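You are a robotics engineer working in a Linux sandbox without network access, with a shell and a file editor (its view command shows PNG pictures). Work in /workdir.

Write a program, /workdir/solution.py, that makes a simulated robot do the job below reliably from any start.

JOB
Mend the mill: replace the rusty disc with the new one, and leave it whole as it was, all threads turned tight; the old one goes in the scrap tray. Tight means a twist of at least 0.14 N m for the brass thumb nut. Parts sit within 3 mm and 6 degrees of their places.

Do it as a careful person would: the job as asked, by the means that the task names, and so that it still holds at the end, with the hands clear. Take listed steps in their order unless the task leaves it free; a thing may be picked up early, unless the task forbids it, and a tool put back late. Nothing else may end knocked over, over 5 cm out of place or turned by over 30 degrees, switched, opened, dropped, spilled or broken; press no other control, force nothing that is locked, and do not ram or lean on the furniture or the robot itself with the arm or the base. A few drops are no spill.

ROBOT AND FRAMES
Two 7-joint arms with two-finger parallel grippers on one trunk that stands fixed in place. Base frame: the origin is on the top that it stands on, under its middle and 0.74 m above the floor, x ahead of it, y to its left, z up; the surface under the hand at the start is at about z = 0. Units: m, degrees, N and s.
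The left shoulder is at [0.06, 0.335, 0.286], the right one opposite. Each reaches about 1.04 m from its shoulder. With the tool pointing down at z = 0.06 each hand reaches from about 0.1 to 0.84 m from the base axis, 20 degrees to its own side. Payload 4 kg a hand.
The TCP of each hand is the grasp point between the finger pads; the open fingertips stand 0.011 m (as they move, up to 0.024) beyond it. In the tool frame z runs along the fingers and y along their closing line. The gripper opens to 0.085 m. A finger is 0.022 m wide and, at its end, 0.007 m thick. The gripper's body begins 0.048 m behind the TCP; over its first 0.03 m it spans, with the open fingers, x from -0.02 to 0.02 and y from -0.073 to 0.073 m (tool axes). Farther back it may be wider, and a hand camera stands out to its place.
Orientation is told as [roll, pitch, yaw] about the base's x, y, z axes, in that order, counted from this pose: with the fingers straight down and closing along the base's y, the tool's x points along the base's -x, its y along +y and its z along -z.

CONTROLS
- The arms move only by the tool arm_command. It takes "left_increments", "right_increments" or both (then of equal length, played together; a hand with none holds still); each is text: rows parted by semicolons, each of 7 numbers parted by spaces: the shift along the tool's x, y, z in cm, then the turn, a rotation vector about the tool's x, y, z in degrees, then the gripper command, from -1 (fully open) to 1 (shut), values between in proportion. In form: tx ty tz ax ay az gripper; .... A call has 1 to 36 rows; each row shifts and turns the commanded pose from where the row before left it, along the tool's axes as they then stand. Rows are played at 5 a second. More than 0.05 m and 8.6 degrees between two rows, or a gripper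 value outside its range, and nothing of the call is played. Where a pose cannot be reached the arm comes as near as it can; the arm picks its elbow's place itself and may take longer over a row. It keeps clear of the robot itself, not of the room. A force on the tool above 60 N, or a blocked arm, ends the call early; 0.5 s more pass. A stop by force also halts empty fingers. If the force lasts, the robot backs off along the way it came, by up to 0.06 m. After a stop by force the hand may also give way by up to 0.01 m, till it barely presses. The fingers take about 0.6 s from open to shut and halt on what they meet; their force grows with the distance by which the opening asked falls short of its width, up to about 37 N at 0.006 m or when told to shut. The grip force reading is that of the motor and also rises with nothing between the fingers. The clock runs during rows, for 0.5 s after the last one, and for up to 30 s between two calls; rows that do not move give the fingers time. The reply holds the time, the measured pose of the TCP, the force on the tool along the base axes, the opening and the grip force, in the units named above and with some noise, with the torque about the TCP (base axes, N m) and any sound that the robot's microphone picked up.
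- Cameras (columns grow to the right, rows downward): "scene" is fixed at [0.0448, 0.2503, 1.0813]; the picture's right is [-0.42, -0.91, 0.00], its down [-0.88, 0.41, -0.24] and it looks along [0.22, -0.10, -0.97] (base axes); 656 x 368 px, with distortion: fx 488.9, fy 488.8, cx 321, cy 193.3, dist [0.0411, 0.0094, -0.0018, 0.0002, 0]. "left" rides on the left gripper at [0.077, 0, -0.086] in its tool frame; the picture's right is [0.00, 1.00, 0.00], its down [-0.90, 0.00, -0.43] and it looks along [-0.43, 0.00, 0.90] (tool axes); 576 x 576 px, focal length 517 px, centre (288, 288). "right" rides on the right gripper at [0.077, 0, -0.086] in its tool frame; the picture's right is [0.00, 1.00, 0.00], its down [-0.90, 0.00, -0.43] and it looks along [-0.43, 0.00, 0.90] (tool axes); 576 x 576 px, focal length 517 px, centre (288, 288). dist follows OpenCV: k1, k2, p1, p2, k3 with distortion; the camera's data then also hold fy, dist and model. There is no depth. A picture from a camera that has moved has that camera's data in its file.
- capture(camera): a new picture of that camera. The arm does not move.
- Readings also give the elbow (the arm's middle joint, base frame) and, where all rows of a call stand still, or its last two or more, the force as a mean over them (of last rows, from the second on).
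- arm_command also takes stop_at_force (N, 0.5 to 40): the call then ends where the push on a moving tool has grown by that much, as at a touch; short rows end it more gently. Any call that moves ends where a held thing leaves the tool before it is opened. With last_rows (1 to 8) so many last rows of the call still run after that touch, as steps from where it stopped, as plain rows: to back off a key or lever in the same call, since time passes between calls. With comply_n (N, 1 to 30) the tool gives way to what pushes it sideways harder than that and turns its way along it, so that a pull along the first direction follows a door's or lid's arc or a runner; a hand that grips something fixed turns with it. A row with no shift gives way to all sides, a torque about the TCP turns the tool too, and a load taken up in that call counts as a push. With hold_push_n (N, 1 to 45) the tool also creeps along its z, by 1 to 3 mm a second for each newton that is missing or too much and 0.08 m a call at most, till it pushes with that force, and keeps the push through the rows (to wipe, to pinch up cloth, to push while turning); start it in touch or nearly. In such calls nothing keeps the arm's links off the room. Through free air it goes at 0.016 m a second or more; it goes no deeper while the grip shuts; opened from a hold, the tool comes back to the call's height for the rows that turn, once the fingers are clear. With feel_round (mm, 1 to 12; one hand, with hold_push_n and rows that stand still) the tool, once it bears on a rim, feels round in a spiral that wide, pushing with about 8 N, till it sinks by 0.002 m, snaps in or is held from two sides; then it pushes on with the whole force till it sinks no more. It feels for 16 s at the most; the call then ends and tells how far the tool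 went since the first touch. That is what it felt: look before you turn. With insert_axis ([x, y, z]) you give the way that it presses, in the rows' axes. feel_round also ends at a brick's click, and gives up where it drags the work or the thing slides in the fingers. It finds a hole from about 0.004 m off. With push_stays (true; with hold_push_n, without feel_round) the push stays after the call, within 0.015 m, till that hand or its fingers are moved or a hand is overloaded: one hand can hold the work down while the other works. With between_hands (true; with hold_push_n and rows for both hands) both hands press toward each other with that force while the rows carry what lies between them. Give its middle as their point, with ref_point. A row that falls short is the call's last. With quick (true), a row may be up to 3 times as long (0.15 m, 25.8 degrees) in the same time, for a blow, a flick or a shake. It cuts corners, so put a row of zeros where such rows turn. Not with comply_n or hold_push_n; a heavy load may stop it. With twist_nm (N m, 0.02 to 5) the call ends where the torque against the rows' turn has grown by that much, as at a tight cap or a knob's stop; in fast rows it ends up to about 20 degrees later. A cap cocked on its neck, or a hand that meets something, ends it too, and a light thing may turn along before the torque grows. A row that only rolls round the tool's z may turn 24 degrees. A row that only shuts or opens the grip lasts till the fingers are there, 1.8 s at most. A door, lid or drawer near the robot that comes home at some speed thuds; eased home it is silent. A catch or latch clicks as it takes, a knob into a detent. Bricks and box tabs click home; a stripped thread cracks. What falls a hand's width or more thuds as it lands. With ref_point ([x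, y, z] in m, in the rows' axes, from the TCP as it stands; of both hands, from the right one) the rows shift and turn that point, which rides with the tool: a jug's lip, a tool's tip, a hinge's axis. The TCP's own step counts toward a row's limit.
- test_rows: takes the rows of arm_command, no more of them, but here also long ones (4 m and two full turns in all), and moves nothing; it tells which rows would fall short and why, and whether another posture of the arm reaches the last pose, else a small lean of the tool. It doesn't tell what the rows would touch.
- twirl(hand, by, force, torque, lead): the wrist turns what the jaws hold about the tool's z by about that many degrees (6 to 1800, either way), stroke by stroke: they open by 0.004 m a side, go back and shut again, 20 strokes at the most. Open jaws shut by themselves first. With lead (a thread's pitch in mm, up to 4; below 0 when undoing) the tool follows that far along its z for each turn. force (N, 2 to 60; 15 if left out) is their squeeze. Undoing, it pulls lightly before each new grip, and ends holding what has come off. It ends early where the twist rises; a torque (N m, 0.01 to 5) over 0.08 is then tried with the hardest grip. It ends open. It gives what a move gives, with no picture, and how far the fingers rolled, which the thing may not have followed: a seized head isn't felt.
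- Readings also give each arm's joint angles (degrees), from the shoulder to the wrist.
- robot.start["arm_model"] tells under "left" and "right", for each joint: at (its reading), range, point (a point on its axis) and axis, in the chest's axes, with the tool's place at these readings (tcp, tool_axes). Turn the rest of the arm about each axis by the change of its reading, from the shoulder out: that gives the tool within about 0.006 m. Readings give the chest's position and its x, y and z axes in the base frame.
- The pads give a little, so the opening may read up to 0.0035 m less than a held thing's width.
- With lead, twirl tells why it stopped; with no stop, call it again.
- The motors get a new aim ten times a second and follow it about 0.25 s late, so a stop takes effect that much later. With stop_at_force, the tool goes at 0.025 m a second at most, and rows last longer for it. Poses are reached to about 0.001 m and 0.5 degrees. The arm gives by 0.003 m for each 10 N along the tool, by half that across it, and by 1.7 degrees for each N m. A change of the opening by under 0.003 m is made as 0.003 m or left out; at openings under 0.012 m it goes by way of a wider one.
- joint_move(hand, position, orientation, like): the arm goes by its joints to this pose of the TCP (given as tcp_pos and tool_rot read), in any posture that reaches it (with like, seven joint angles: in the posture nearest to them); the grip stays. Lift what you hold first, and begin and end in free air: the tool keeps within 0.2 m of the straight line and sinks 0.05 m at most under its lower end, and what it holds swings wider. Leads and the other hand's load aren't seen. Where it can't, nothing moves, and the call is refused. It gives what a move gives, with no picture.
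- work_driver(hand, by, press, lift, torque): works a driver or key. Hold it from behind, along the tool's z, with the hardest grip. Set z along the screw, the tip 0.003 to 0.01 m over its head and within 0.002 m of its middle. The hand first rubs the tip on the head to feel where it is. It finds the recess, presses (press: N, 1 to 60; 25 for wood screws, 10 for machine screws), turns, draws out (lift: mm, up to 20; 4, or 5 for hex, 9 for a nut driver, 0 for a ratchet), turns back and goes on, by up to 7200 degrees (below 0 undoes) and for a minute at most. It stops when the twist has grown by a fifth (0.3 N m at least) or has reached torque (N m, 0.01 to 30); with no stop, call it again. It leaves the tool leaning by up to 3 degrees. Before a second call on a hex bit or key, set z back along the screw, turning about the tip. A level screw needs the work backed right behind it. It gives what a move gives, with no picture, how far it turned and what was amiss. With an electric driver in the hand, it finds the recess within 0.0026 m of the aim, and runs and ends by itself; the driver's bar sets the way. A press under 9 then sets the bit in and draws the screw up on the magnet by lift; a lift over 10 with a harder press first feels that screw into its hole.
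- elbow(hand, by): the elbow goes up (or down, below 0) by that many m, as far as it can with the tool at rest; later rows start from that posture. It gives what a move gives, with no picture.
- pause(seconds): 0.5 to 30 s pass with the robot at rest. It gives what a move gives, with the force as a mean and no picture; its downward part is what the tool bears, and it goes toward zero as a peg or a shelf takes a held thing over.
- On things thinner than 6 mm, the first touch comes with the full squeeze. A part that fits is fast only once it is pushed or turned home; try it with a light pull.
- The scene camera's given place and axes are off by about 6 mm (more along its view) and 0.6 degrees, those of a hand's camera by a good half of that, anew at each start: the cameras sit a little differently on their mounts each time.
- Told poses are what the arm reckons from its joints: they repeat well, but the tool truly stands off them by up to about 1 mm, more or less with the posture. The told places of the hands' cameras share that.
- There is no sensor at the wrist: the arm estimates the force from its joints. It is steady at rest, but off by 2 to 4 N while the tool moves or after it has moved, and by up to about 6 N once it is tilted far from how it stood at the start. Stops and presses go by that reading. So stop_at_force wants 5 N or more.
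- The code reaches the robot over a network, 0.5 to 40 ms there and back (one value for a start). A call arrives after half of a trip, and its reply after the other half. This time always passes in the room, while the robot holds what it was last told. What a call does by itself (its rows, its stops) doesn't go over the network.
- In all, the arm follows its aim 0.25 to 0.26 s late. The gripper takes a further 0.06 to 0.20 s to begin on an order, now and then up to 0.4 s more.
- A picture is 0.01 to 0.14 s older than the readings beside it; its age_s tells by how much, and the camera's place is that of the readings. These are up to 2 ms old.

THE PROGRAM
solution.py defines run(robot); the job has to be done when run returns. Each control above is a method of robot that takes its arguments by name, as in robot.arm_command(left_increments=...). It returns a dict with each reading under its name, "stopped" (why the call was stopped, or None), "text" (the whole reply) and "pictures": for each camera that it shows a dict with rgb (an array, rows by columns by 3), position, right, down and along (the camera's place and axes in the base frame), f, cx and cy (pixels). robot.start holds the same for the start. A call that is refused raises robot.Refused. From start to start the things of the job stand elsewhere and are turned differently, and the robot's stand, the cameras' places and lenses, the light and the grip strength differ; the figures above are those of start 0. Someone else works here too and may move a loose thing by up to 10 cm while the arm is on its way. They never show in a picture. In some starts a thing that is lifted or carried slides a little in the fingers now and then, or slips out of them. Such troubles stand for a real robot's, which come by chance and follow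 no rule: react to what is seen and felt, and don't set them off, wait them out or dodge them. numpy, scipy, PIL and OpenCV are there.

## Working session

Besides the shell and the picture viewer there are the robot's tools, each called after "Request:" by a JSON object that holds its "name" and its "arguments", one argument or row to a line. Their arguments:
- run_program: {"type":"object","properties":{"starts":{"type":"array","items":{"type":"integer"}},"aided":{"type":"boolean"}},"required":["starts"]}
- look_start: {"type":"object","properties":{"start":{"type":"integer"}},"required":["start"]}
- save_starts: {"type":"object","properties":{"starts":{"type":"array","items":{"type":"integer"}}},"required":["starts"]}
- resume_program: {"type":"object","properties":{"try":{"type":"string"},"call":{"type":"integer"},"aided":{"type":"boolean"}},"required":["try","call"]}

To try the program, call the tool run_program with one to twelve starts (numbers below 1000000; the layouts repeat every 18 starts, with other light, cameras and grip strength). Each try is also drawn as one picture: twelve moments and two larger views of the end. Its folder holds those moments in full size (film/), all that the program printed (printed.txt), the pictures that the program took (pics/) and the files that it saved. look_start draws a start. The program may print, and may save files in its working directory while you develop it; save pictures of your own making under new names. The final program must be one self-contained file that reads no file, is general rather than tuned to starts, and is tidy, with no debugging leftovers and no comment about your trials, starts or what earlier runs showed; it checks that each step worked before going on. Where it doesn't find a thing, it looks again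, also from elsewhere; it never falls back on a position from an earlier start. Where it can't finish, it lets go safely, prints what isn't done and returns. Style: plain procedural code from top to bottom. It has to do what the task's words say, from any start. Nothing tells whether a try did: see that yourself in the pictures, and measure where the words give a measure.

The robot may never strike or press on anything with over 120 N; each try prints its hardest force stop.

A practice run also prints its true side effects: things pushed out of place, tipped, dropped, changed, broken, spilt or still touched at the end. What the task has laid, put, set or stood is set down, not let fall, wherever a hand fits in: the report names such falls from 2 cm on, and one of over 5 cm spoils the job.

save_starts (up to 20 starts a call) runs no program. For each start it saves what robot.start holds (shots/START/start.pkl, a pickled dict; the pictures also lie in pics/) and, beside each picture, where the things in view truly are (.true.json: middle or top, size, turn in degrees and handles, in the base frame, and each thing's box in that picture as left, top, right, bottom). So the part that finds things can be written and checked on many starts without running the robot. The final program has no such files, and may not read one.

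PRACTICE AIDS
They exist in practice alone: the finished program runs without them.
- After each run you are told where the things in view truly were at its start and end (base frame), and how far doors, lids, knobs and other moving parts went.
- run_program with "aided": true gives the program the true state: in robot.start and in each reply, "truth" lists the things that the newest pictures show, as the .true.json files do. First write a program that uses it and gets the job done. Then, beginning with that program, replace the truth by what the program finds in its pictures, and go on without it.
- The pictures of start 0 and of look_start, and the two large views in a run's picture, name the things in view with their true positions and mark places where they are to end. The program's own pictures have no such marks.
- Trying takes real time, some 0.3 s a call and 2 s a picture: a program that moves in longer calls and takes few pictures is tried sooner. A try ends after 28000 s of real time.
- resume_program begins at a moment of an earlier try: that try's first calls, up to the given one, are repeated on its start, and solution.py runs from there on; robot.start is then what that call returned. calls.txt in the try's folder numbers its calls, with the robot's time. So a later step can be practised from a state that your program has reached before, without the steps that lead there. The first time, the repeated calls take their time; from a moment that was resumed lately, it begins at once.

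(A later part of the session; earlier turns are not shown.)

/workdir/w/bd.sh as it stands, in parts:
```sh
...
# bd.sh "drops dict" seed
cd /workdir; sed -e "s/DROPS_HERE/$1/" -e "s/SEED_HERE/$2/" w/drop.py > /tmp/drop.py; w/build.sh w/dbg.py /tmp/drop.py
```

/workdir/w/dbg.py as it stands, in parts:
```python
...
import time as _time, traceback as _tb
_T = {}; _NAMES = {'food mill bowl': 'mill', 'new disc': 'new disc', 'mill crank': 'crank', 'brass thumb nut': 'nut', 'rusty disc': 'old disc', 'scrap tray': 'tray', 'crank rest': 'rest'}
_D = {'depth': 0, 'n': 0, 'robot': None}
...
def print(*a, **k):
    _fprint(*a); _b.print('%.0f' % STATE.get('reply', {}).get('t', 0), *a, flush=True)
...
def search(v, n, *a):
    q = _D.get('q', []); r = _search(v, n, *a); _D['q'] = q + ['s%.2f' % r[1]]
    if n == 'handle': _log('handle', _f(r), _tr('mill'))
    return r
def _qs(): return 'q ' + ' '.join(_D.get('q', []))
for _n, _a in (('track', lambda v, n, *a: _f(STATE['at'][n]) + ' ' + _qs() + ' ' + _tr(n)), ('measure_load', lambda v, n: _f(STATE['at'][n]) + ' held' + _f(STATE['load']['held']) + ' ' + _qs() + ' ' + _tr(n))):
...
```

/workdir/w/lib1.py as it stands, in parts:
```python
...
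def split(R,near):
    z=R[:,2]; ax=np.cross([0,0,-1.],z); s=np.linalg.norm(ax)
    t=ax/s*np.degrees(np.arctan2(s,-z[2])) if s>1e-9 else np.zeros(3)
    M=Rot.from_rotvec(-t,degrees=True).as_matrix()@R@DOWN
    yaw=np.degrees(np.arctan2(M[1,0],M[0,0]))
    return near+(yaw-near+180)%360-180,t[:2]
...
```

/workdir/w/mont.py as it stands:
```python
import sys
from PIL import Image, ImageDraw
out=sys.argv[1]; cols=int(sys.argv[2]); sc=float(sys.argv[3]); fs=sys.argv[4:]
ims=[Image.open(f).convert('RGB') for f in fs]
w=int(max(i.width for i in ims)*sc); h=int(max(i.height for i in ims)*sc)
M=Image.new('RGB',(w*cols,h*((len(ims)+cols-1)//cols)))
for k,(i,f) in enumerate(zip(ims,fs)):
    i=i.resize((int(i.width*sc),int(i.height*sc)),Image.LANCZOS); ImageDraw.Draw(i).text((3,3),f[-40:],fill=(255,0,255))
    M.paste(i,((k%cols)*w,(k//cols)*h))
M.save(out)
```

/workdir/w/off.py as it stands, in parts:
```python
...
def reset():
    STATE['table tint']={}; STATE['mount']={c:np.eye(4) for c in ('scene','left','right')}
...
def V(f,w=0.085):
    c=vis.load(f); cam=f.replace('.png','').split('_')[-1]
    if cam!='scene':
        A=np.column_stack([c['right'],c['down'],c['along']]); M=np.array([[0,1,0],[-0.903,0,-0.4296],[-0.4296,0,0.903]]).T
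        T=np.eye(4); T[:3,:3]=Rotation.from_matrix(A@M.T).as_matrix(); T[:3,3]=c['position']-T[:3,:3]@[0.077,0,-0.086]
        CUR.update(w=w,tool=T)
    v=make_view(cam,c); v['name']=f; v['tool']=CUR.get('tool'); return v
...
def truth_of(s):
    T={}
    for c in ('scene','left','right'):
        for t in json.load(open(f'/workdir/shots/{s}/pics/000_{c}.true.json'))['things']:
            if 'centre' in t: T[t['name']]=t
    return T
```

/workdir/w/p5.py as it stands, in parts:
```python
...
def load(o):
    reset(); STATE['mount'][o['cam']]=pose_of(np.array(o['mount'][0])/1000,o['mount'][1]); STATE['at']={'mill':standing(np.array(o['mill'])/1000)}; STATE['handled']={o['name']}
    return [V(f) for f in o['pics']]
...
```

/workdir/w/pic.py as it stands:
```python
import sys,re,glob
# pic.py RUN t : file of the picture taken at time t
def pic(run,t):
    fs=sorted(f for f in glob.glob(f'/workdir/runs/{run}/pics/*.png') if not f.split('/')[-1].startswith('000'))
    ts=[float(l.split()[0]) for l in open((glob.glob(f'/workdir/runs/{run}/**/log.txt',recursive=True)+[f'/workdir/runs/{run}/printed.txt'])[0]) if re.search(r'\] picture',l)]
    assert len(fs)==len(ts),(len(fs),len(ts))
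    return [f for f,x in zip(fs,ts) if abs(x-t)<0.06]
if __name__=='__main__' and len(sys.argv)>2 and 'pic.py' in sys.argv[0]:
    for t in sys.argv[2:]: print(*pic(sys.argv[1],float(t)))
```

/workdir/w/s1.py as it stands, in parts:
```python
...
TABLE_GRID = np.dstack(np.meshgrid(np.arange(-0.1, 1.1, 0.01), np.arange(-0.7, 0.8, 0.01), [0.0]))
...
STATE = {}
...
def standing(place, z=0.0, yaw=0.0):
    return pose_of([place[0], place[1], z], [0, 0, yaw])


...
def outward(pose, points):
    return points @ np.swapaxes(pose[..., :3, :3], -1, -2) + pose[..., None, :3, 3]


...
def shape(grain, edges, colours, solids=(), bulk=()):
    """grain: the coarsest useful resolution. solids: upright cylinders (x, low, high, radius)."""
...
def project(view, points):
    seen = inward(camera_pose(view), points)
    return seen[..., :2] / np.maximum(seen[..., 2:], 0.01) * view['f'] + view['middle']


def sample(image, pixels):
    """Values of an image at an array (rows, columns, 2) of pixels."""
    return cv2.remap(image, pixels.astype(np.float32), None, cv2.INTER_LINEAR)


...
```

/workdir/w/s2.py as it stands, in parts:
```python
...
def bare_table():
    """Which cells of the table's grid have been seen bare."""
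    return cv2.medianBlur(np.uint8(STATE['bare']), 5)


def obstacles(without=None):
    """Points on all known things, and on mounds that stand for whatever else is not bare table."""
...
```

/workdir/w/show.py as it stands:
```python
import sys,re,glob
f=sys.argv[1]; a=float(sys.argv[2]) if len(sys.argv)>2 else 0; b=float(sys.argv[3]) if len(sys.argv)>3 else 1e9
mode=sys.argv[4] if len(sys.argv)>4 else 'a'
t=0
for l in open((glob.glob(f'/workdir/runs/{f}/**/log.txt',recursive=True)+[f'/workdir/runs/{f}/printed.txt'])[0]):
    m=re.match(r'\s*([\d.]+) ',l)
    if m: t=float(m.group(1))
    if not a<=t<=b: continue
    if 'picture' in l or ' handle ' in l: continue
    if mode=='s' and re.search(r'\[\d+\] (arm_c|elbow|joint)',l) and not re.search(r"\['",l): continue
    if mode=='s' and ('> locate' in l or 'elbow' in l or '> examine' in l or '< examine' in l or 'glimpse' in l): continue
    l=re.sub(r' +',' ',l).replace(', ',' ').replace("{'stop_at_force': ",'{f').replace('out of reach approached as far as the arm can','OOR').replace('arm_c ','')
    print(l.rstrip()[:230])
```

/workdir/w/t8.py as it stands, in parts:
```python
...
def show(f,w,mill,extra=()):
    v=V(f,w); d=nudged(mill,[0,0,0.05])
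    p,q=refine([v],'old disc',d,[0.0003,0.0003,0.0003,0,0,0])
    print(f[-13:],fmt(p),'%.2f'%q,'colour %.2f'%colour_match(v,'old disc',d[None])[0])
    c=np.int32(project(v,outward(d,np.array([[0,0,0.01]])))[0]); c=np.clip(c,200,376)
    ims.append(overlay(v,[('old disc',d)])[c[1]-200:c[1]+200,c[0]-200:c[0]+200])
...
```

View /workdir/runs/037_start6/film.png

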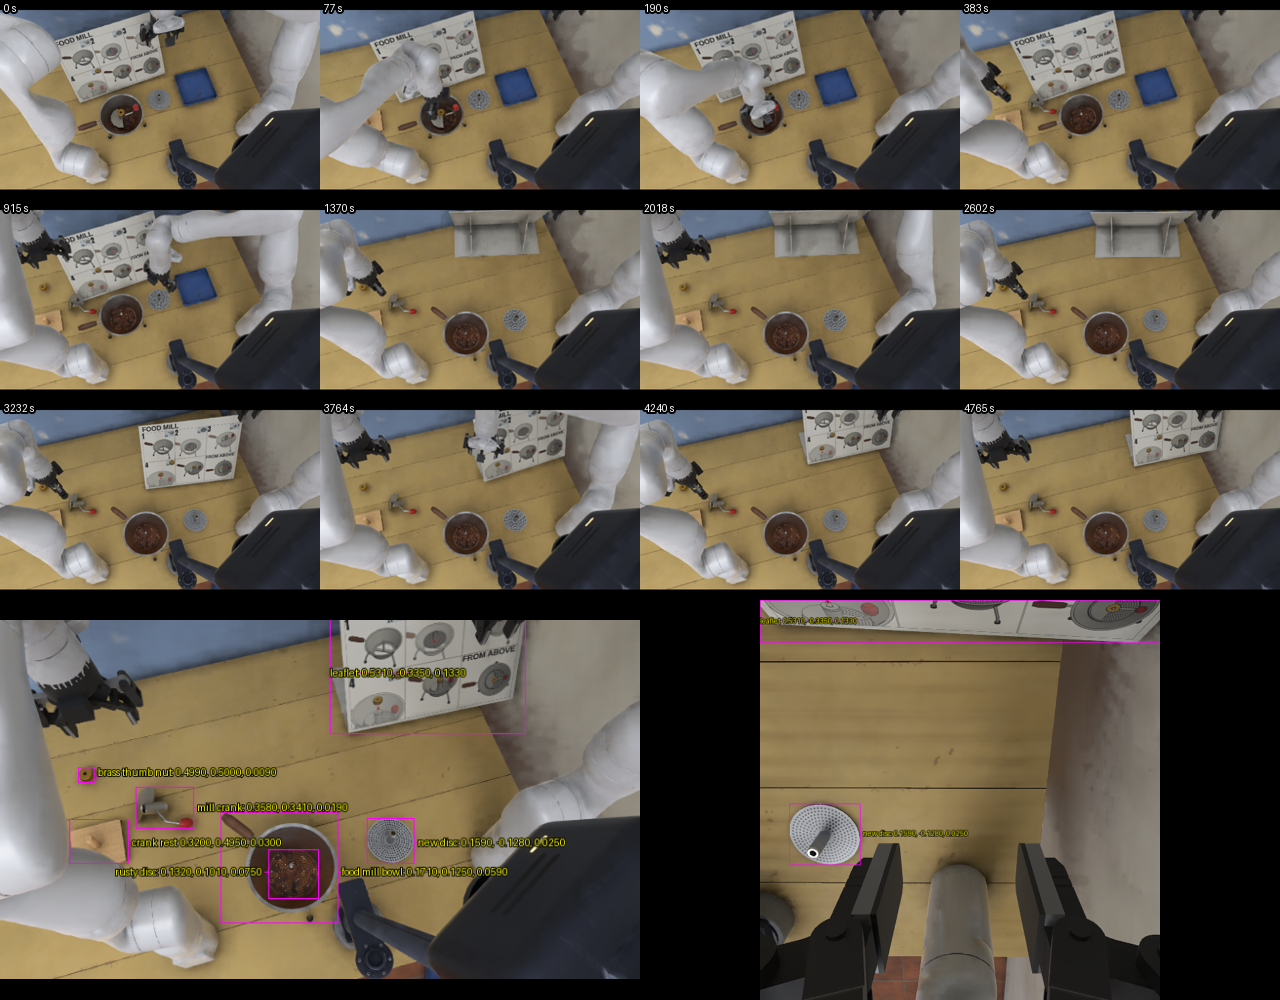

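```bash
cd /workdir; python3 w/show.py 037_start1 368 1240 s | grep -v "find \[\[view\]" | grep -v "view view\] mill\|> pick_up\|< pick_up\|> plan_move\|> reach_for\|Trying" | cut -c1-190 | head -90
```

```text
PROVOKED crank>rest way (387.8 354.2 129.8 y-116.4 t0.9)
 369.6 [148] l 1 [388.4 353.6 184.4] [-0.7 -0.2 -146.9] F [0.0 -1.2 0.0] w 0.0297 q [-3 12 0 117 0 50 -29] e [151 340 697] ['heard: thud']
 370.5 > recover [crank the crank slipped out of the fingers]
 now crank TRUE c(348 304 30) y-76.0 t51 z[-0.058 0.118] mill (325.7 140.1 0.0 y-71.1 t0.0)
 409.4 - find [[view view view] crank [0.388 0.354 0.13 ] 0.15] = [(367.9 337.9 9.5 y-75.9 t51.4) 0.683] TRUE c(348 304 30) y-76.0 t51 z[-0.058 0.118] 32.6s
 409.4 < plan_move = [left (-6.3 6.3 51.0 y135.0 t135.0) rest]
 445.2 - track [view crank 0.25] = True (367.9 338.4 8.6 y-75.9 t51.3) q 0.76 TRUE c(348 304 30) y-76.0 t51 z[-0.058 0.118]
 449.4 - track [view crank 0.25] = True (367.9 338.6 9.2 y-76.2 t51.1) q 0.83 TRUE c(348 304 30) y-76.0 t51 z[-0.058 0.118]
 451.5 > set_down [rest]
 453.8 [175] l 24 {f10} [344.5 313.9 94.1] [-0.4 6.1 -134.0] F [0.1 -0.6 0.1] w 0.0152 q [10 18 1 136 12 22 -65] e [189 311 686] ['stopped in row 10 (left hand): the held thing left the tool
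 453.8 > recover [crank the crank slipped out of the fingers]
 now crank TRUE c(335 313 30) y-97.0 t51 z[-0.058 0.118] mill (325.5 140.0 0.0 y-72.1 t0.0)
 492.1 - find [[view view view] crank [0.368 0.338 0.055] 0.15] = [(366.4 338.2 9.9 y-97.0 t51.3) 0.631] TRUE c(335 313 30) y-97.0 t51 z[-0.058 0.118] 36.5s
 492.1 < plan_move = [left (-5.9 10.2 48.1 y120.0 t135.0) rest]
 529.4 - track [view crank 0.25] = True (366.3 338.5 8.9 y-97.0 t51.4) q 0.74 TRUE c(335 313 30) y-97.0 t51 z[-0.058 0.118]
 533.6 - track [view crank 0.25] = True (366.0 339.0 9.1 y-97.1 t51.0) q 0.70 s0.73 TRUE c(335 313 30) y-97.0 t51 z[-0.058 0.118]
 536.2 > set_down [rest]
 541.0 [202] l 24 {f10} [339.6 322.6 155.3] [-12.1 4.7 -165.4] F [0.3 -1.1 1.1] w 0.0156 q [16 11 1 129 18 43 -44] e [139 312 699] ['heard: thud' 'stopped in row 22 (left hand): the held thi
 541.0 > recover [crank the crank slipped out of the fingers]
 now crank TRUE c(320 320 30) y-134.0 t51 z[-0.058 0.118] mill (325.4 139.9 0.0 y-72.0 t0.0)
 579.0 - find [[view view view] crank [0.365 0.338 0.117] 0.15] = [(359.8 319.8 9.6 y-134.2 t51.4) 0.638] TRUE c(320 320 30) y-134.0 t51 z[-0.058 0.118] 34.5s
 579.0 < plan_move = [left (-9.0 0.0 51.0 y180.0 t135.0) rest]
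 621.9 - track [view crank 0.25] = True (360.2 319.9 9.0 y-134.4 t51.1) q 0.72 TRUE c(320 320 30) y-134.0 t51 z[-0.058 0.118]
 626.1 - track [view crank 0.25] = True (360.5 320.4 9.8 y-134.2 t51.3) q 0.61 s0.65 TRUE c(320 320 30) y-134.0 t51 z[-0.058 0.118]
 628.9 > set_down [rest]
 635.3 - measure_load [view crank] = None (359.8 321.0 126.9 y-133.9 t52.4) held(29.3 0.2 41.7 y-179.1 t133.6) q 0.47 0.39 0.33 0.36 0.36 0.41 0.41 0.36 0.12 0.32 0.47 0.18 0.17 0.41 0.19 0.
 640.9 - measure_load [view crank] = None (372.7 445.9 109.2 y-165.0 t4.3) held(33.4 0.1 41.4 y-179.4 t129.5) q 0.25 0.69 0.44 0.51 0.47 0.51 0.36 0.59 0.29 0.21 0.68 0.25 0.30 0.16 0.37 0.1
 640.9 - track [view rest 0.45] = True (370.8 444.8 0.0 y-89.1 t0.0) q 0.52 s0.67 TRUE c(370 445 30) y-90.0 t0 z[0.0 0.06]
 649.5 [236] l 19 {f6} [391.6 451.7 84.8] [-0.2 -47.0 -163.7] F [1.8 -0.7 -3.2] w 0.0249 q [-18 57 1 77 1 92 2] e [393 444 514] ['the left wrist leant on something up to 47 N' 'hardest press
 652.6 - measure_load [view crank] = None (371.4 444.5 72.6 y-164.2 t0.3) held(33.5 -0.1 41.0 y-179.5 t129.4) q 0.70 0.63 0.62 0.67 0.61 0.63 0.62 0.50 0.14 0.37 0.41 0.20 0.62 0.14 0.23 0.6
 652.6 - track [view rest 0.45] = True (384.1 449.4 0.0 y-89.7 t0.0) q 0.15 s0.51 TRUE c(383 450 30) y-90.0 t0 z[0.0 0.06]
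 659.5 [242] l 20 {f6} [400.6 454.6 102.2] [-0.5 -48.4 -164.0] F [0.5 -1.6 -3.8] w 0.0249 q [-17 57 1 73 1 97 2] e [396 443 512] ['the left wrist leant on something up to 39 N' 'stopped in r
 662.1 - measure_load [view crank] = None (384.1 449.0 77.2 y-164.8 t0.6) held(33.3 -0.0 40.9 y-179.4 t130.0) q 0.64 0.66 0.54 0.69 0.66 0.60 0.60 0.29 0.40 0.22 0.14 0.27 0.30 0.62 0.45 0.2
 662.1 - track [view rest 0.45] = True (392.2 451.8 0.0 y-89.5 t0.0) q 0.17 s0.52 TRUE c(391 452 30) y-90.0 t0 z[0.0 0.06]
 667.4 [247] l 20 {f6} [404.1 454.8 104.8] [-0.4 -48.6 -163.6] F [0.8 -0.7 -2.8] w 0.0249 q [-17 57 1 71 1 98 2] e [396 444 510] ['the left wrist leant on something up to 20 N' 'stopped in r
 670.0 - measure_load [view crank] = None (391.9 451.7 78.8 y-164.4 t0.2) held(33.4 0.1 41.3 y-179.3 t130.2) q 0.71 0.65 0.61 0.44 0.40 0.66 0.50 0.24 0.36 0.50 0.30 0.33 0.23 0.67 0.15 0.35
 670.0 - track [view rest 0.45] = True (396.3 451.8 0.0 y-90.1 t0.0) q 0.48 s0.60 TRUE c(395 452 30) y-90.0 t0 z[0.0 0.06]
 675.1 [252] l 19 {f6} [409.1 454.9 105.5] [0.1 -48.9 -164.6] F [0.7 0.0 -3.8] w 0.0249 q [-17 58 1 70 1 100 3] e [400 442 505] ['the left wrist leant on something up to 34 N' 'stops so far:
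 677.8 - measure_load [view crank] = None (395.9 452.1 78.3 y-164.6 t0.1) held(33.4 -0.1 41.9 y-179.8 t129.9) q 0.60 0.62 0.61 0.69 0.59 0.48 0.46 0.65 0.37 0.49 0.23 0.23 0.20 0.30 0.44 0.2
 677.8 - track [view rest 0.45] = True (398.2 452.1 0.0 y-90.4 t0.0) q 0.59 s0.56 TRUE c(399 453 30) y-90.0 t0 z[0.0 0.06]
 683.4 [257] l 19 {f6} [411.1 457.0 104.1] [0.0 -48.4 -165.6] F [1.4 -2.1 -4.0] w 0.0249 q [-17 58 1 70 1 99 3] e [400 441 506] ['the left wrist leant on something up to 22 N' 'stopped in ro
 686.1 > recover [crank the crank does not go onto the rest]
 686.1 > set_down [rest]
 686.9 - measure_load [view crank] = None (397.3 452.2 78.8 y-165.6 t0.5) held(33.0 -0.0 42.2 y-180.0 t130.2) q 0.62 0.57 0.60 0.57 0.62 0.39 0.53 0.31 0.33 0.45 0.17 0.35 0.39 0.43 0.61 0.4
 690.1 - measure_load [view crank] = None (400.3 453.9 77.2 y-135.2 t2.0) held(35.4 0.1 41.2 y-179.8 t128.3) q 0.50 0.62 0.68 0.33 0.65 0.26 0.73 0.39 0.15 0.72 0.43 0.19 0.68 0.37 0.12 0.35
 690.1 - track [view rest 0.45] = True (401.9 454.0 0.0 y-90.4 t0.0) q 0.39 s0.60 TRUE c(402 455 30) y-90.0 t0 z[0.0 0.06]
 697.7 [265] l 20 {f6} [409.3 460.9 67.6] [-0.8 -51.8 -134.7] F [1.2 -1.6 -2.2] w 0.0249 q [-29 63 1 70 -12 97 -10] e [384 519 475] ['stopped in row 20 (left hand): the force on the tool cha
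 702.8 - track [view rest 0.45] = False (401.9 454.0 0.0 y-90.4 t0.0) q 0.41 s0.42 TRUE c(402 455 30) y-90.0 t0 z[0.0 0.06]
 702.8 > recover [crank the rest is not where it was]
 705.0 [269] l 14 {f10} [467.0 517.6 130.8] [-0.8 -51.6 -134.7] F [1.2 -1.1 -2.4] w 0.0425 q [-38 70 -21 43 2 117 -23] e [366 579 431] ['left hand OOR: row 6 (row 6: joint 6 at its end (1 is
 710.1 > recover [crank the left hand was held up on its way]
 749.0 - find [[view view view] rest [0.402 0.454 0. ] 0.15] = [(401.2 454.3 0.0 y89.8 t0.0) 0.588] TRUE c(402 455 30) y-90.0 t0 z[0.0 0.06]
 763.1 - find [[view view view] crank [0.401 0.454 0.015] 0.15] = [(402.4 455.0 13.9 y-135.6 t3.6) 0.752] TRUE c(392 445 57) y-136.0 t4 z[0.01 0.105] 4.2s
 763.1 > bring [old disc tray]
 763.1 > park [left [0.329 0.142 0. ]]
 808.0 - calibrate [[view view view view view view] arr(11200 4 4)] = True [4.8 1. 0.09] [ 0.08 0.16 -0.03] 3.0s
 829.1 - find [[view view view] tray [ 0.355 -0.209 0. ] 0.15] = [(360.4 -229.2 0.0 y-0.1 t0.0) 0.737] TRUE c(360 -230 11) y-90.0 t0 z[0.0 0.022]
 829.1 < plan_move = [right (-0.0 0.0 49.7 y180.0 t180.0) tray] 2.2s
 840.9 - track [view mill 0.45] = True (330.6 141.9 0.0 y-73.8 t0.0) q 0.96 TRUE c(322 186 59) y-74.0 t0 z[0.0 0.118]
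 848.5 [323] r 18 {f10} [330.7 141.8 145.4] [0.1 -0.2 -118.9] F [-0.7 -0.8 3.2] w 0.0068 q [59 40 -1 79 1 61 0] e [203 -101 607] ['stopped in row 10 (right hand): the held thing left the too
 848.5 > recover [old disc the old disc slipped out of the fingers]
 now old disc TRUE c(331 142 75) y-73.0 t0 z[0.05 0.1] mill (330.6 141.9 0.0 y-73.8 t0.0)
 889.1 - find [[view view view] old disc [0.331 0.141 0.095] 0.15] = [(330.8 142.5 52.7 y-92.4 t179.9) 0.652] TRUE c(331 142 75) y-73.0 t0 z[0.05 0.1] 29.4s
 889.1 > recover [old disc the fingers cannot get at the old disc]
 951.3 - find [[view view view] old disc [0.331 0.142 0.053] 0.15] = [(331.7 142.3 55.0 y-122.4 t176.1) 0.589] TRUE c(331 142 75) y-73.0 t0 z[0.05 0.1] 27.3s
 951.3 > recover [old disc the fingers cannot get at the old disc]
1011.5 - find [[view view view] old disc [0.332 0.142 0.055] 0.15] = [(330.6 143.5 52.7 y-73.8 t0.0) 0.676] TRUE c(331 142 75) y-73.0 t0 z[0.05 0.1] 32.9s
1011.5 < plan_move = [right (-0.0 0.0 49.7 y180.0 t180.0) tray] 2.7s
1049.8 - track [view mill 0.45] = True (330.6 142.2 0.0 y-73.8 t0.0) q 0.97 TRUE c(322 186 59) y-74.0 t0 z[0.0 0.118]
1055.1 > set_down [tray]
1059.8 - measure_load [view old disc] = None (330.5 143.0 128.0 y-121.5 t0.4) held(-0.4 -0.2 51.9 y-177.3 t179.5) q 0.71 0.40 0.57 0.34 0.74 0.72 0.39 0.73 0.51 0.16 0.41 0.19 0.37 0.12 0.30
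1065.3 - measure_load [view old disc] = None (359.6 -229.1 130.2 y-165.2 t0.3) held(-0.7 -0.6 52.1 y-177.4 t179.8) q 0.74 0.81 0.80 0.77 0.69 0.80 0.70 0.41 0.76 0.38 0.48 0.25 0.32 0.07 0.7
1073.6 [383] r 10 {f6} [361.1 -229.4 56.4] [-0.1 0.3 -162.5] F [-1.5 -0.3 3.3] w 0.018 q [18 28 0 129 0 21 0] e [249 -273 657] ['stopped in row 9 (right hand): the force on the tool changed 
1078.8 - track [view tray 0.45] = True (360.4 -229.1 0.0 y-0.1 t0.0) q 0.87 TRUE c(360 -230 11) y-90.0 t0 z[0.0 0.022]
1078.8 - track [view old disc] = True (360.0 -229.0 4.0 y-165.1 t0.0) q 0.85 TRUE c(360 -230 29) y-117.0 t0 z[0.004 0.054]
1078.8 > bring [new disc mill]
1099.2 - find [[view view view] new disc [ 0.396 -0.055 0. ] 0.15] = [(399.9 -59.8 0.0 y0.0 t0.0) 0.924] TRUE c(400 -60 25) y152.0 t0 z[0.0 0.05]
1099.2 < plan_move = [right (-0.0 0.0 49.7 y180.0 t180.0) mill] 1.9s
1110.0 - track [view new disc 0.25] = True (399.8 -59.7 0.0 y-135.0 t0.0) q 0.93 TRUE c(400 -60 25) y152.0 t0 z[0.0 0.05]
1114.1 - track [view new disc 0.25] = True (399.7 -59.8 0.0 y-135.0 t0.0) q 0.82 TRUE c(400 -60 25) y152.0 t0 z[0.0 0.05]
1120.3 - measure_load [view new disc] = None (399.3 -60.0 42.4 y-133.6 t0.3) held(-0.3 -0.1 69.2 y178.6 t180.0) q 0.12 0.80 0.77 0.87 0.87 0.18 0.16 0.87 0.24 0.25 0.58 0.47 0.41 0.38 0.25 0
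PROVOKED new disc>mill way (387.7 17.6 132.0 y-128.2 t0.2)
1128.1 > recover [new disc the new disc slipped out of the fingers]
 now new disc TRUE c(380 27 25) y169.0 t0 z[0.0 0.05] mill (330.6 142.2 0.0 y-73.8 t0.0)
1166.0 - find [[view view view] new disc [0.388 0.017 0.132] 0.15] = [(380.3 27.4 0.0 y0.0 t0.0) 0.843] TRUE c(380 27 25) y169.0 t0 z[0.0 0.05]
1166.0 < plan_move = [right (-0.0 0.0 49.7 y180.0 t180.0) mill] 2.3s
1175.7 - track [view new disc 0.25] = True (380.3 27.5 0.0 y-75.0 t0.0) q 0.57 s0.57 TRUE c(380 27 25) y169.0 t0 z[0.0 0.05]
1180.3 - track [view new disc 0.25] = False (380.3 27.5 0.0 y-75.0 t0.0) q 0.02 s0.06 TRUE c(380 27 25) y169.0 t0 z[0.0 0.05]
1180.3 > recover [new disc the new disc is not where it was]
1219.5 - find [[view view view] new disc [0.38 0.028 0. ] 0.15] = [(380.4 27.3 0.0 y0.0 t0.0) 0.761] TRUE c(380 27 25) y169.0 t0 z[0.0 0.05]
```

```bash
cd /workdir; python3 w/show.py 037_start3 324 475 s | grep -v "find \[\[view\]" | grep -v "view view\] mill\|> pick_up\|< pick_up\|> plan_move\|> reach_for\|Trying" | cut -c1-230 | head -50
```

```text
PROVOKED crank>rest way (382.8 277.5 129.7 y-98.1 t2.3)
 326.3 > recover [crank the crank slipped out of the fingers]
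 now crank TRUE c(395 236 106) y-157.0 t97 z[0.023 0.188] mill (359.1 180.5 0.0 y-82.9 t0.0)
 362.9 - find [[view view view] crank [0.383 0.278 0.132] 0.15] = [(380.1 276.1 120.3 y-156.4 t97.3) 0.5] TRUE c(395 236 106) y-156.0 t97 z[0.023 0.189] 47.5s
 362.9 < plan_move = [left (-8.8 -8.8 46.5 y45.0 t127.5) rest]
 404.3 - track [view crank 0.25] = True (381.1 274.7 121.0 y-156.1 t97.3) q 0.79 TRUE c(395 236 106) y-156.0 t97 z[0.023 0.189]
 408.3 - track [view crank 0.25] = True (380.7 275.1 120.5 y-156.3 t97.1) q 0.65 s0.64 TRUE c(395 236 106) y-156.0 t97 z[0.023 0.189]
 411.3 > set_down [rest]
 415.9 - measure_load [view crank] = None (380.4 275.3 198.0 y-156.7 t97.6) held(-29.2 0.5 38.7 y58.5 t126.9) q 0.51 0.75 0.65 0.63 0.74 0.52 0.49 0.61 0.32 0.46 0.56 0.23 0.62 0.08 0.38 0.10 0.18 0.29 0.10 0.22 0.51 0.19 0.23 0.4
 428.9 - measure_load [view crank] = None (319.6 494.6 163.9 y104.7 t0.6) held(-30.3 -0.1 38.9 y57.9 t127.4) q 0.53 0.57 0.59 0.68 0.57 0.57 0.55 0.13 0.22 0.38 0.38 0.41 0.55 0.16 0.26 0.31 0.34 0.18 0.20 0.14 0.15 0.16 0.29 0.16
 428.9 - track [view rest 0.45] = False (319.8 495.3 0.0 y-90.5 t0.0) q 0.00 s0.00 TRUE c(320 495 30) y-90.0 t0 z[0.0 0.06]
 428.9 > recover [crank the rest is not where it was]
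 434.5 - measure_load [view crank] = None (343.8 477.1 120.7 y84.8 t53.0) held(-29.7 -0.3 38.8 y58.6 t126.8) q 0.62 0.69 0.66 0.64 0.62 0.56 0.64 0.51 0.25 0.32 0.18 0.32 0.21 0.25 0.59 0.56 0.18 0.54 0.21 0.56 0.25 0.25 0.24 0.21
 442.3 - measure_load [view crank] = None (294.8 478.5 121.0 y-25.2 t53.3) held(-30.0 -0.0 39.0 y58.6 t127.0) q 0.68 0.58 0.63 0.58 0.59 0.47 0.45 0.07 0.35 0.35 0.32 0.30 0.23 0.29 0.16 0.15 0.15 0.16 0.52 0.22 0.54 0.25 0.41 0.4
 450.0 - measure_load [view crank] = None (312.9 524.0 120.6 y-134.9 t52.9) held(-29.4 0.2 38.9 y58.4 t127.1) q 0.71 0.64 0.55 0.62 0.57 0.57 0.42 0.17 0.34 0.25 0.10 0.17 0.20 0.23 0.68 0.21 0.44 0.22 0.73 0.19 0.09 0.54 0.62 0.2
 450.0 - find [[view view view] rest [0.32 0.495 0. ] 0.15] = [(319.5 495.3 0.0 y-90.5 t0.0) 0.657] TRUE c(320 495 30) y-90.0 t0 z[0.0 0.06]
 450.0 > set_down [rest]
 453.0 - measure_load [view crank] = None (312.9 523.9 120.6 y-134.8 t52.8) held(-29.4 0.3 39.0 y58.3 t127.2) q 0.69 0.70 0.53 0.71 0.64 0.61 0.56 0.27 0.17 0.30 0.05 0.25 0.13 0.22 0.21 0.32 0.19 0.41 0.22 0.68 0.29 0.23 0.16 0.1
 458.6 - measure_load [view crank] = None (319.3 494.9 86.7 y-120.6 t0.1) held(-30.3 0.4 39.4 y58.2 t127.1) q 0.66 0.56 0.66 0.60 0.58 0.56 0.53 0.13 0.24 0.17 0.62 0.17 0.19 0.28 0.18 0.61 0.48 0.48 0.10 0.11 0.44 0.36 0.10 0.50 
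 458.6 - track [view rest 0.45] = False (319.5 495.3 0.0 y-90.5 t0.0) q 0.00 s0.00 TRUE c(320 495 30) y-90.0 t0 z[0.0 0.06]
 458.6 > recover [crank the rest is not where it was]
 461.0 - measure_load [view crank] = None (319.2 494.7 86.8 y-120.6 t0.2) held(-30.3 0.4 39.5 y58.1 t127.2) q 0.68 0.59 0.62 0.62 0.59 0.59 0.53 0.41 0.47 0.19 0.22 0.11 0.36 0.40 0.18 0.23 0.23 0.47 0.50 0.16 0.42 0.37 0.61 0.31 
 467.5 REFUSED joint_move it found no way there; nothing moved [[0.349 0.189 0.245] [ 0.251 52.813 141.12 ] arr(7,)]
 469.4 [187] l 7 [397.1 255.5 227.3] [-5.1 52.1 126.1] F [-2.5 -0.9 0.4] w 0.0256 q [-59 11 -30 144 -80 45 150] e [95 402 699] ['left hand OOR: row 3 (row 3: joint 4 at its end (1 is at the should']
 469.4 > recover [crank the left hand was held up on its way]
 469.4 > set_down [mill]
 470.5 - measure_load [view crank] = None (406.6 247.5 179.3 y-93.8 t3.2) held(-30.3 0.4 39.1 y58.1 t127.3) q 0.67 0.64 0.66 0.55 0.58 0.50 0.52 0.32 0.52 0.64 0.64 0.25 0.13 0.45 0.63 0.21 0.18 0.23 0.34 0.14 0.30 0.18 0.26 0.15 
 470.5 > recover [crank the crank cannot be set on the mill in this grip]
 470.5 > set_down [mill]
 472.6 - measure_load [view crank] = None (406.6 247.4 179.3 y-94.0 t3.2) held(-30.3 0.4 39.2 y58.1 t127.2) q 0.67 0.68 0.66 0.61 0.54 0.65 0.58 0.50 0.28 0.56 0.40 0.16 0.16 0.03 0.21 0.23 0.15 0.31 0.11 0.41 0.21 0.31 0.58 0.46 
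 472.6 > recover [crank the crank cannot be set on the mill in this grip]
 472.6 > set_down [mill]
 474.7 - measure_load [view crank] = None (406.7 247.5 179.4 y-93.9 t3.3) held(-30.2 0.2 39.1 y58.1 t127.2) q 0.66 0.60 0.69 0.68 0.66 0.68 0.68 0.34 0.17 0.33 0.18 0.50 0.22 0.07 0.24 0.29 0.25 0.17 0.48 0.32 0.30 0.27 0.11 0.52 
 474.7 > recover [crank the crank cannot be set on the mill in this grip]
 474.7 > set_down [mill]
```

```bash
cd /workdir; python3 - <<'E'
import re
s=open('w/dbg.py').read()
s=s.replace("def _qs(): return 'q ' + ' '.join(_D.get('q', []))","def _qs(): q = _D.get('q', []); return 'q ' + ' '.join(q if len(q) < 3 else [q[0], max(q[1:])])")
open('w/dbg.py','w').write(s)
s=open('w/show.py').read()
s=s.replace("    print(l.rstrip()[:230])","    l=re.sub(r' q (\\d\\.\\d\\d)( \\d\\.\\d\\d){4,}',lambda m:' q %s %s'%(m[1],max(m[0].split()[2:])),l)\n    if mode=='s' and re.search(r'find \\[\\[view\\]|view view\\] mill|pick_up|> plan_move|> reach_for|^Trying|> park',l): continue\n    print(l.rstrip()[:200])")
open('w/show.py','w').write(s)
E
python3 w/show.py 037_start2 320 1170 s | head -60; python3 w/mont.py /tmp/m.png 3 0.7 $(python3 w/pic.py 037_start1 1175.7 1180.3) $(python3 w/pic.py 037_start3 458.6)
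```

```text
 320.8 > recover [crank the crank slipped out of the fingers]
 now crank TRUE c(394 320 19) y82.0 t138 z[-0.063 0.101] mill (305.8 163.3 0.0 y-112.3 t0.0)
 356.9 - find [[view view view] crank [0.36 0.258 0.13 ] 0.15] = [(363.9 299.9 49.2 y80.7 t140.2) 0.438] TRUE c(394 320 19) y82.0 t138 z[-0.063 0.101] 26.8s
 397.2 - find [[view view view] crank [0.364 0.3 0.049] 0.15] = [(363.4 299.9 49.2 y80.4 t140.3) 0.434] TRUE c(394 320 19) y82.0 t138 z[-0.063 0.101] 29.9s
 488.6 - find [[view view view] crank [0.391 0.442 0.079] 0.15] = [(361.6 301.8 49.8 y80.4 t140.6) 0.51] TRUE c(394 320 19) y82.0 t138 z[-0.063 0.101] 32.2s
 535.0 - find [[view view view] crank [0.362 0.302 0.05 ] 0.15] = [(362.2 299.4 49.0 y81.2 t138.5) 0.401] TRUE c(394 320 19) y82.0 t138 z[-0.063 0.101] 33.0s
 647.2 - calibrate [[view view view view view view] arr(11200 4 4)] = True [ 0.43 -4.23 -3.58] [0.04 0.21 0.28] 2.6s
 668.1 - find [[view view view] crank [ 0.57 -0.143 0.103] 0.15] = [(410.1 -63.0 0.0 y153.8 t0.0) 0.257] TRUE c(394 320 19) y82.0 t138 z[-0.063 0.101] 32.9s
 712.6 - find [[view view view] crank [ 0.41 -0.063 0. ] 0.15] = [(396.3 -57.1 0.0 y-25.2 t0.0) 0.19] TRUE c(394 320 19) y82.0 t138 z[-0.063 0.101] 2.1s
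 740.4 - find [[view view view] crank [0.337 0.277 0.019] 0.15] = [(362.1 299.7 48.8 y81.4 t138.3) 0.442] TRUE c(394 320 19) y82.0 t138 z[-0.063 0.101] 37.7s
 831.9 - find [[view view view] crank [0.545 0.05 0.077] 0.15] = [(612.6 -36.5 0.0 y-46.8 t0.0) 0.178] TRUE c(394 320 19) y82.0 t138 z[-0.063 0.101] 30.5s
 889.2 - find [[view view view] crank [ 0.713 -0.199 0.052] 0.15] = [(713.6 -82.4 0.0 y143.4 t0.0) 0.126] TRUE c(394 320 19) y82.0 t138 z[-0.063 0.101] 2.4s
 898.8 < plan_move = [left (14.6 3.9 21.9 y15.0 t75.0) table]
 906.6 - track [view crank 0.25] = True (362.6 298.3 47.3 y81.6 t138.3) q 0.45 s0.58 TRUE c(394 320 19) y82.0 t138 z[-0.063 0.101]
 911.8 - track [view crank 0.25] = True (362.6 298.5 47.6 y81.8 t138.3) q 0.49 s0.26 TRUE c(394 320 19) y82.0 t138 z[-0.063 0.101]
 914.7 > set_down [table]
 921.3 - measure_load [view crank] = None (361.9 297.8 169.0 y82.1 t138.5) held(-25.3 -0.1 9.7 y-47.0 t75.2) q 0.50 0.31 TRUE c(393 319 141) y84.0 t138 z[0.059 0.222] 1.8s
 932.5 - measure_load [view crank] = None (578.5 459.2 135.8 y-90.4 t45.1) held(-26.4 -1.0 10.0 y-47.5 t75.2) q 0.48 0.62 TRUE c(579 483 176) y-92.0 t45 z[0.101 0.25] 1.9s
 937.2 [264] l 23 {f10} [586.2 465.0 117.9] [-20.7 58.7 -97.1] F [2.5 -1.3 2.6] w 0.026 q [13 63 3 66 48 88 -124] e [429 251 472] ['the left forearm leant on something up to 31 N' 'stops so far: 1' 's
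 937.2 > recover [crank the left hand was held up on its way]
 937.2 > set_down [rest]
 938.0 - measure_load [view crank] = None (581.2 459.4 91.1 y-91.2 t45.4) held(-26.3 -1.0 9.7 y-47.8 t75.2) q 0.63 0.53 TRUE c(581 483 130) y-92.0 t45 z[0.055 0.206] 1.6s
 938.0 > recover [crank the crank cannot be set on the rest in this grip]
 940.4 - measure_load [view crank] = None (581.3 459.4 91.1 y-92.8 t45.5) held(-26.3 -1.0 9.7 y-49.6 t75.1) q 0.61 0.66 TRUE c(581 483 130) y-92.0 t45 z[0.055 0.206] 1.9s
PROVOKED crank>mill way (442.6 256.9 119.4 y-95.1 t25.6)
 949.0 > recover [crank the crank slipped out of the fingers]
 now crank TRUE c(466 164 33) y-107.0 t42 z[-0.05 0.116] mill (306.0 163.1 0.0 y-110.3 t0.0)
 992.7 - find [[view view view] crank [0.443 0.257 0.12 ] 0.15] = [(458.5 203.1 7.1 y-107.0 t42.2) 0.63] TRUE c(466 164 33) y-107.0 t42 z[-0.05 0.116] 38.3s
1036.3 - find [[view view view] crank [0.459 0.203 0.007] 0.15] = [(459.1 203.5 7.7 y-107.2 t42.2) 0.721] TRUE c(466 164 33) y-107.0 t42 z[-0.05 0.116] 37.7s
1036.3 < plan_move = [left (-0.0 0.0 54.7 y165.0 t180.0) rest]
1082.8 - track [view crank 0.25] = True (461.0 201.7 8.8 y-106.9 t41.6) q 0.72 TRUE c(466 164 33) y-107.0 t42 z[-0.05 0.116]
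1086.8 - track [view crank 0.25] = True (460.9 200.9 8.9 y-106.1 t40.9) q 0.70 TRUE c(466 164 33) y-107.0 t42 z[-0.05 0.116]
1088.6 > set_down [rest]
1093.8 - measure_load [view crank] = None (460.2 201.8 103.5 y-106.8 t42.0) held(-0.5 -0.6 55.7 y165.2 t178.9) q 0.68 0.76 TRUE c(466 164 128) y-107.0 t42 z[0.045 0.211]
1101.8 - measure_load [view crank] = None (368.1 445.2 89.5 y-135.6 t0.1) held(-0.2 -0.7 55.5 y165.0 t179.1) q 0.75 0.78 TRUE c(361 437 133) y-135.0 t0 z[0.09 0.177]
1101.8 - track [view rest 0.45] = True (368.6 445.1 0.0 y-90.6 t0.0) q 0.93 TRUE c(370 445 30) y-90.0 t0 z[0.0 0.06]
1109.6 [316] l 20 {f6} [369.4 445.1 70.3] [0.6 -0.7 -150.6] F [-0.3 0.1 0.5] w 0.026 q [-21 27 0 126 -1 27 -6] e [236 404 659] ['stopped in row 20 (left hand): the force on the tool changed by as much
1114.6 - track [view rest 0.45] = True (368.0 445.4 0.0 y-90.5 t0.0) q 0.65 s0.65 TRUE c(370 445 30) y-90.0 t0 z[0.0 0.06]
1114.6 - track [view crank] = True (369.4 446.0 15.0 y-135.7 t1.0) q 0.77 TRUE c(361 437 58) y-135.0 t2 z[0.013 0.103]
1114.6 > bring [old disc tray]
1138.2 - find [[view view view] tray [ 0.36 -0.24 0. ] 0.15] = [(360.0 -229.2 0.0 y-90.6 t0.0) 0.758] TRUE c(360 -230 11) y-90.0 t0 z[0.0 0.022]
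1142.5 < plan_move = [right (-1.3 0.0 49.6 y180.0 t172.5) tray] 1.8s
1148.4 - track [view mill 0.45] = True (296.8 171.0 0.0 y-102.4 t0.0) q 1.00 TRUE c(312 213 59) y-102.0 t0 z[0.0 0.118]
1158.2 - measure_load [view old disc] = None (297.0 170.0 130.6 y152.1 t0.8) held(5.8 0.4 48.4 y-179.6 t171.7) q 0.71 0.75 TRUE c(298 170 155) y-101.0 t0 z[0.129 0.18]
PROVOKED old disc>tray way (391.2 -121.8 135.5 y-178.4 t2.0)
1165.3 > recover [old disc the old disc slipped out of the fingers]
 now old disc TRUE c(390 -114 39) y-64.0 t13 z[-0.001 0.08] mill (296.8 171.0 0.0 y-102.4 t0.0)
```

View /tmp/m.png

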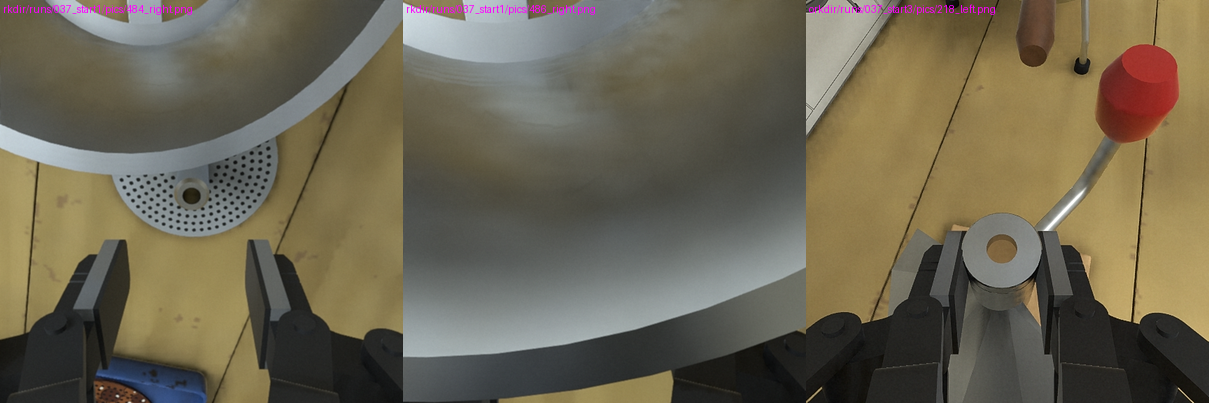

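```bash
cd /workdir; python3 - <<'E'
import json,glob
for t in json.load(open('shots/6/pics/000_scene.true.json'))['things']:
    if t['name']=='leaflet': print(t)
E
cat > w/bare.py <<'E'
import sys,re,pickle; sys.argv,A=sys.argv[:1],sys.argv[1:]
exec(open('/workdir/w/p5.py').read())
out={}
for run in A:
    d='/workdir/runs/'+run; fs=sorted(f for f in glob.glob(d+'/pics/*.png') if not f.split('/')[-1].startswith('000'))
    L=open(d+'/log.txt').read(); ts=[float(l.split()[0]) for l in L.split('\n') if '] picture' in l]
    reset(); bare=np.zeros(TABLE_GRID.shape[:2],bool); snaps=[]
    for f,t in zip(fs,ts):
        if t>200 and not snaps: snaps.append(bare.copy())
        if t>900: break
        v=V(f); px=project(v,TABLE_GRID); tint=sample(cv2.blur(v['tint'],(5,5)),px)
        bare|=(abs(tint)<0.1).all(-1)&(sample(v['free'],px)>0.9)
    out[run]=snaps+[bare]
pickle.dump(out,open('/tmp/bare.pkl','wb'))
E
python3 w/bare.py 037_start6 037_start2 037_start1 027_start4 037_start5 036_start404
```

```text
{'name': 'leaflet', 'centre': [0.496, 0.151, 0.133], 'size': [0.42, 0.193, 0.265], 'yaw': -84.0, 'tilt': 0, 'foot_top_z': [0.0, 0.265], 'box': [111, 1, 339, 190]}Traceback (most recent call last):
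  File "/workdir/w/bare.py", line 6, in <module>
    L=open(d+'/log.txt').read(); ts=[float(l.split()[0]) for l in L.split('\n') if '] picture' in l]
      ~~~~^^^^^^^^^^^^^^
FileNotFoundError: [Errno 2] No such file or directory: '/workdir/runs/027_start4/log.txt'
```

```bash
cd /workdir; ls runs/035_start202 | head; python3 w/bare.py 037_start6 037_start2 037_start1 035_start202 037_start5 036_start404
cat > w/bare2.py <<'E'
import sys,re,pickle; sys.argv,A=sys.argv[:1],sys.argv[1:]
exec(open('/workdir/w/p5.py').read())
B=pickle.load(open('/tmp/bare.pkl','rb')); ims=[]
for run,snaps in B.items():
    s=int(run.split('start')[1])%18; T=truth_of(s); col=[]
    def P(n,z=0): return standing(T[n]['centre'],z,T[n]['yaw'])
    STATE['at']={'mill':standing(T['brass thumb nut']['centre'],0,T['food mill bowl']['yaw']),'tray':P('scrap tray'),'new disc':P('new disc')}
    if 'crank rest' in T: STATE['at']['rest']=P('crank rest')
    for b in snaps:
        STATE['bare']=b; pts=obstacles(); S=3
        im=cv2.resize(np.dstack([np.uint8(bare_table())*k for k in (40,110,130)]),None,fx=S,fy=S,interpolation=0)
        px=lambda p:(int((p[0]+0.105)*100*S),int((p[1]+0.705)*100*S))
        for p in pts[np.argsort(pts[:,2])]:
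            cv2.circle(im,px(p),2,[int(c) for c in cv2.applyColorMap(np.uint8([[p[2]/0.28*255]]),cv2.COLORMAP_JET)[0,0]],-1)
        c=outward(P('leaflet'),np.array([[a*.21,b*.0965,0] for a,b in((1,1),(1,-1),(-1,-1),(-1,1))]))
        cv2.polylines(im,[np.int32([px(p) for p in c])],True,(255,255,255),1)
        col.append(np.ascontiguousarray(im[::-1]))
    cv2.putText(col[0],run,(5,15),0,0.5,(255,255,255)); ims.append(np.vstack(col))
cv2.imwrite('/tmp/m.png',cv2.resize(np.hstack(ims),None,fx=0.8,fy=0.8,interpolation=cv2.INTER_AREA))
E
python3 w/bare2.py
```

```text
calls.txt
film
film.png
log.txt
pics
printed.txt
solution.pyTraceback (most recent call last):
  File "/workdir/w/bare2.py", line 7, in <module>
    STATE['at']={'mill':standing(T['brass thumb nut']['centre'],0,T['food mill bowl']['yaw']),'tray':P('scrap tray'),'new disc':P('new disc')}
                                                                                                     ~^^^^^^^^^^^^^^
  File "/workdir/w/bare2.py", line 6, in P
    def P(n,z=0): return standing(T[n]['centre'],z,T[n]['yaw'])
                                  ~^^^
KeyError: 'scrap tray'
```

View /tmp/m.png

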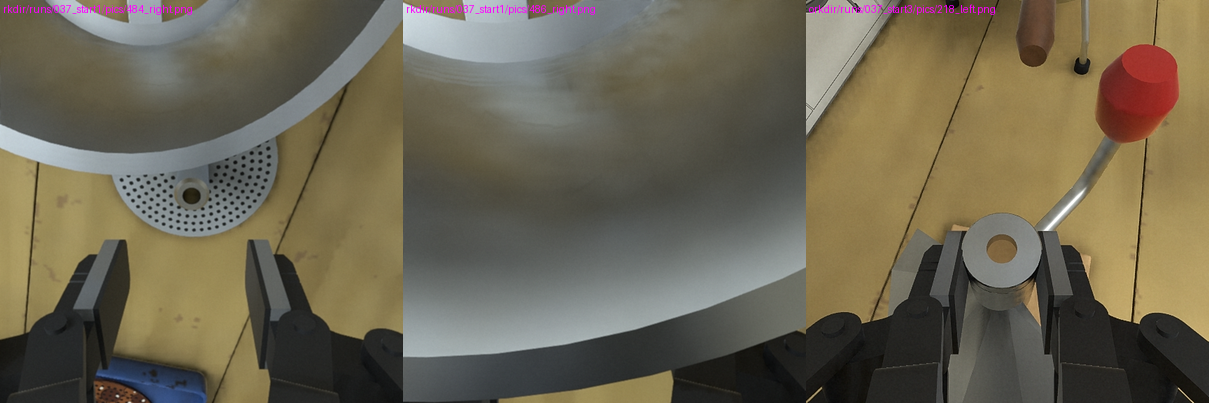

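```bash
cd /workdir; python3 - <<'E'
s=open('w/bare2.py').read()
s=s.replace(",'tray':P('scrap tray'),'new disc':P('new disc')}\n    if 'crank rest' in T: STATE['at']['rest']=P('crank rest')","}\n    for a,n in (('tray','scrap tray'),('new disc','new disc'),('rest','crank rest')):\n        if n in T: STATE['at'][a]=P(n)")
open('w/bare2.py','w').write(s)
E
python3 w/bare2.py
```

```text
(no output)
```

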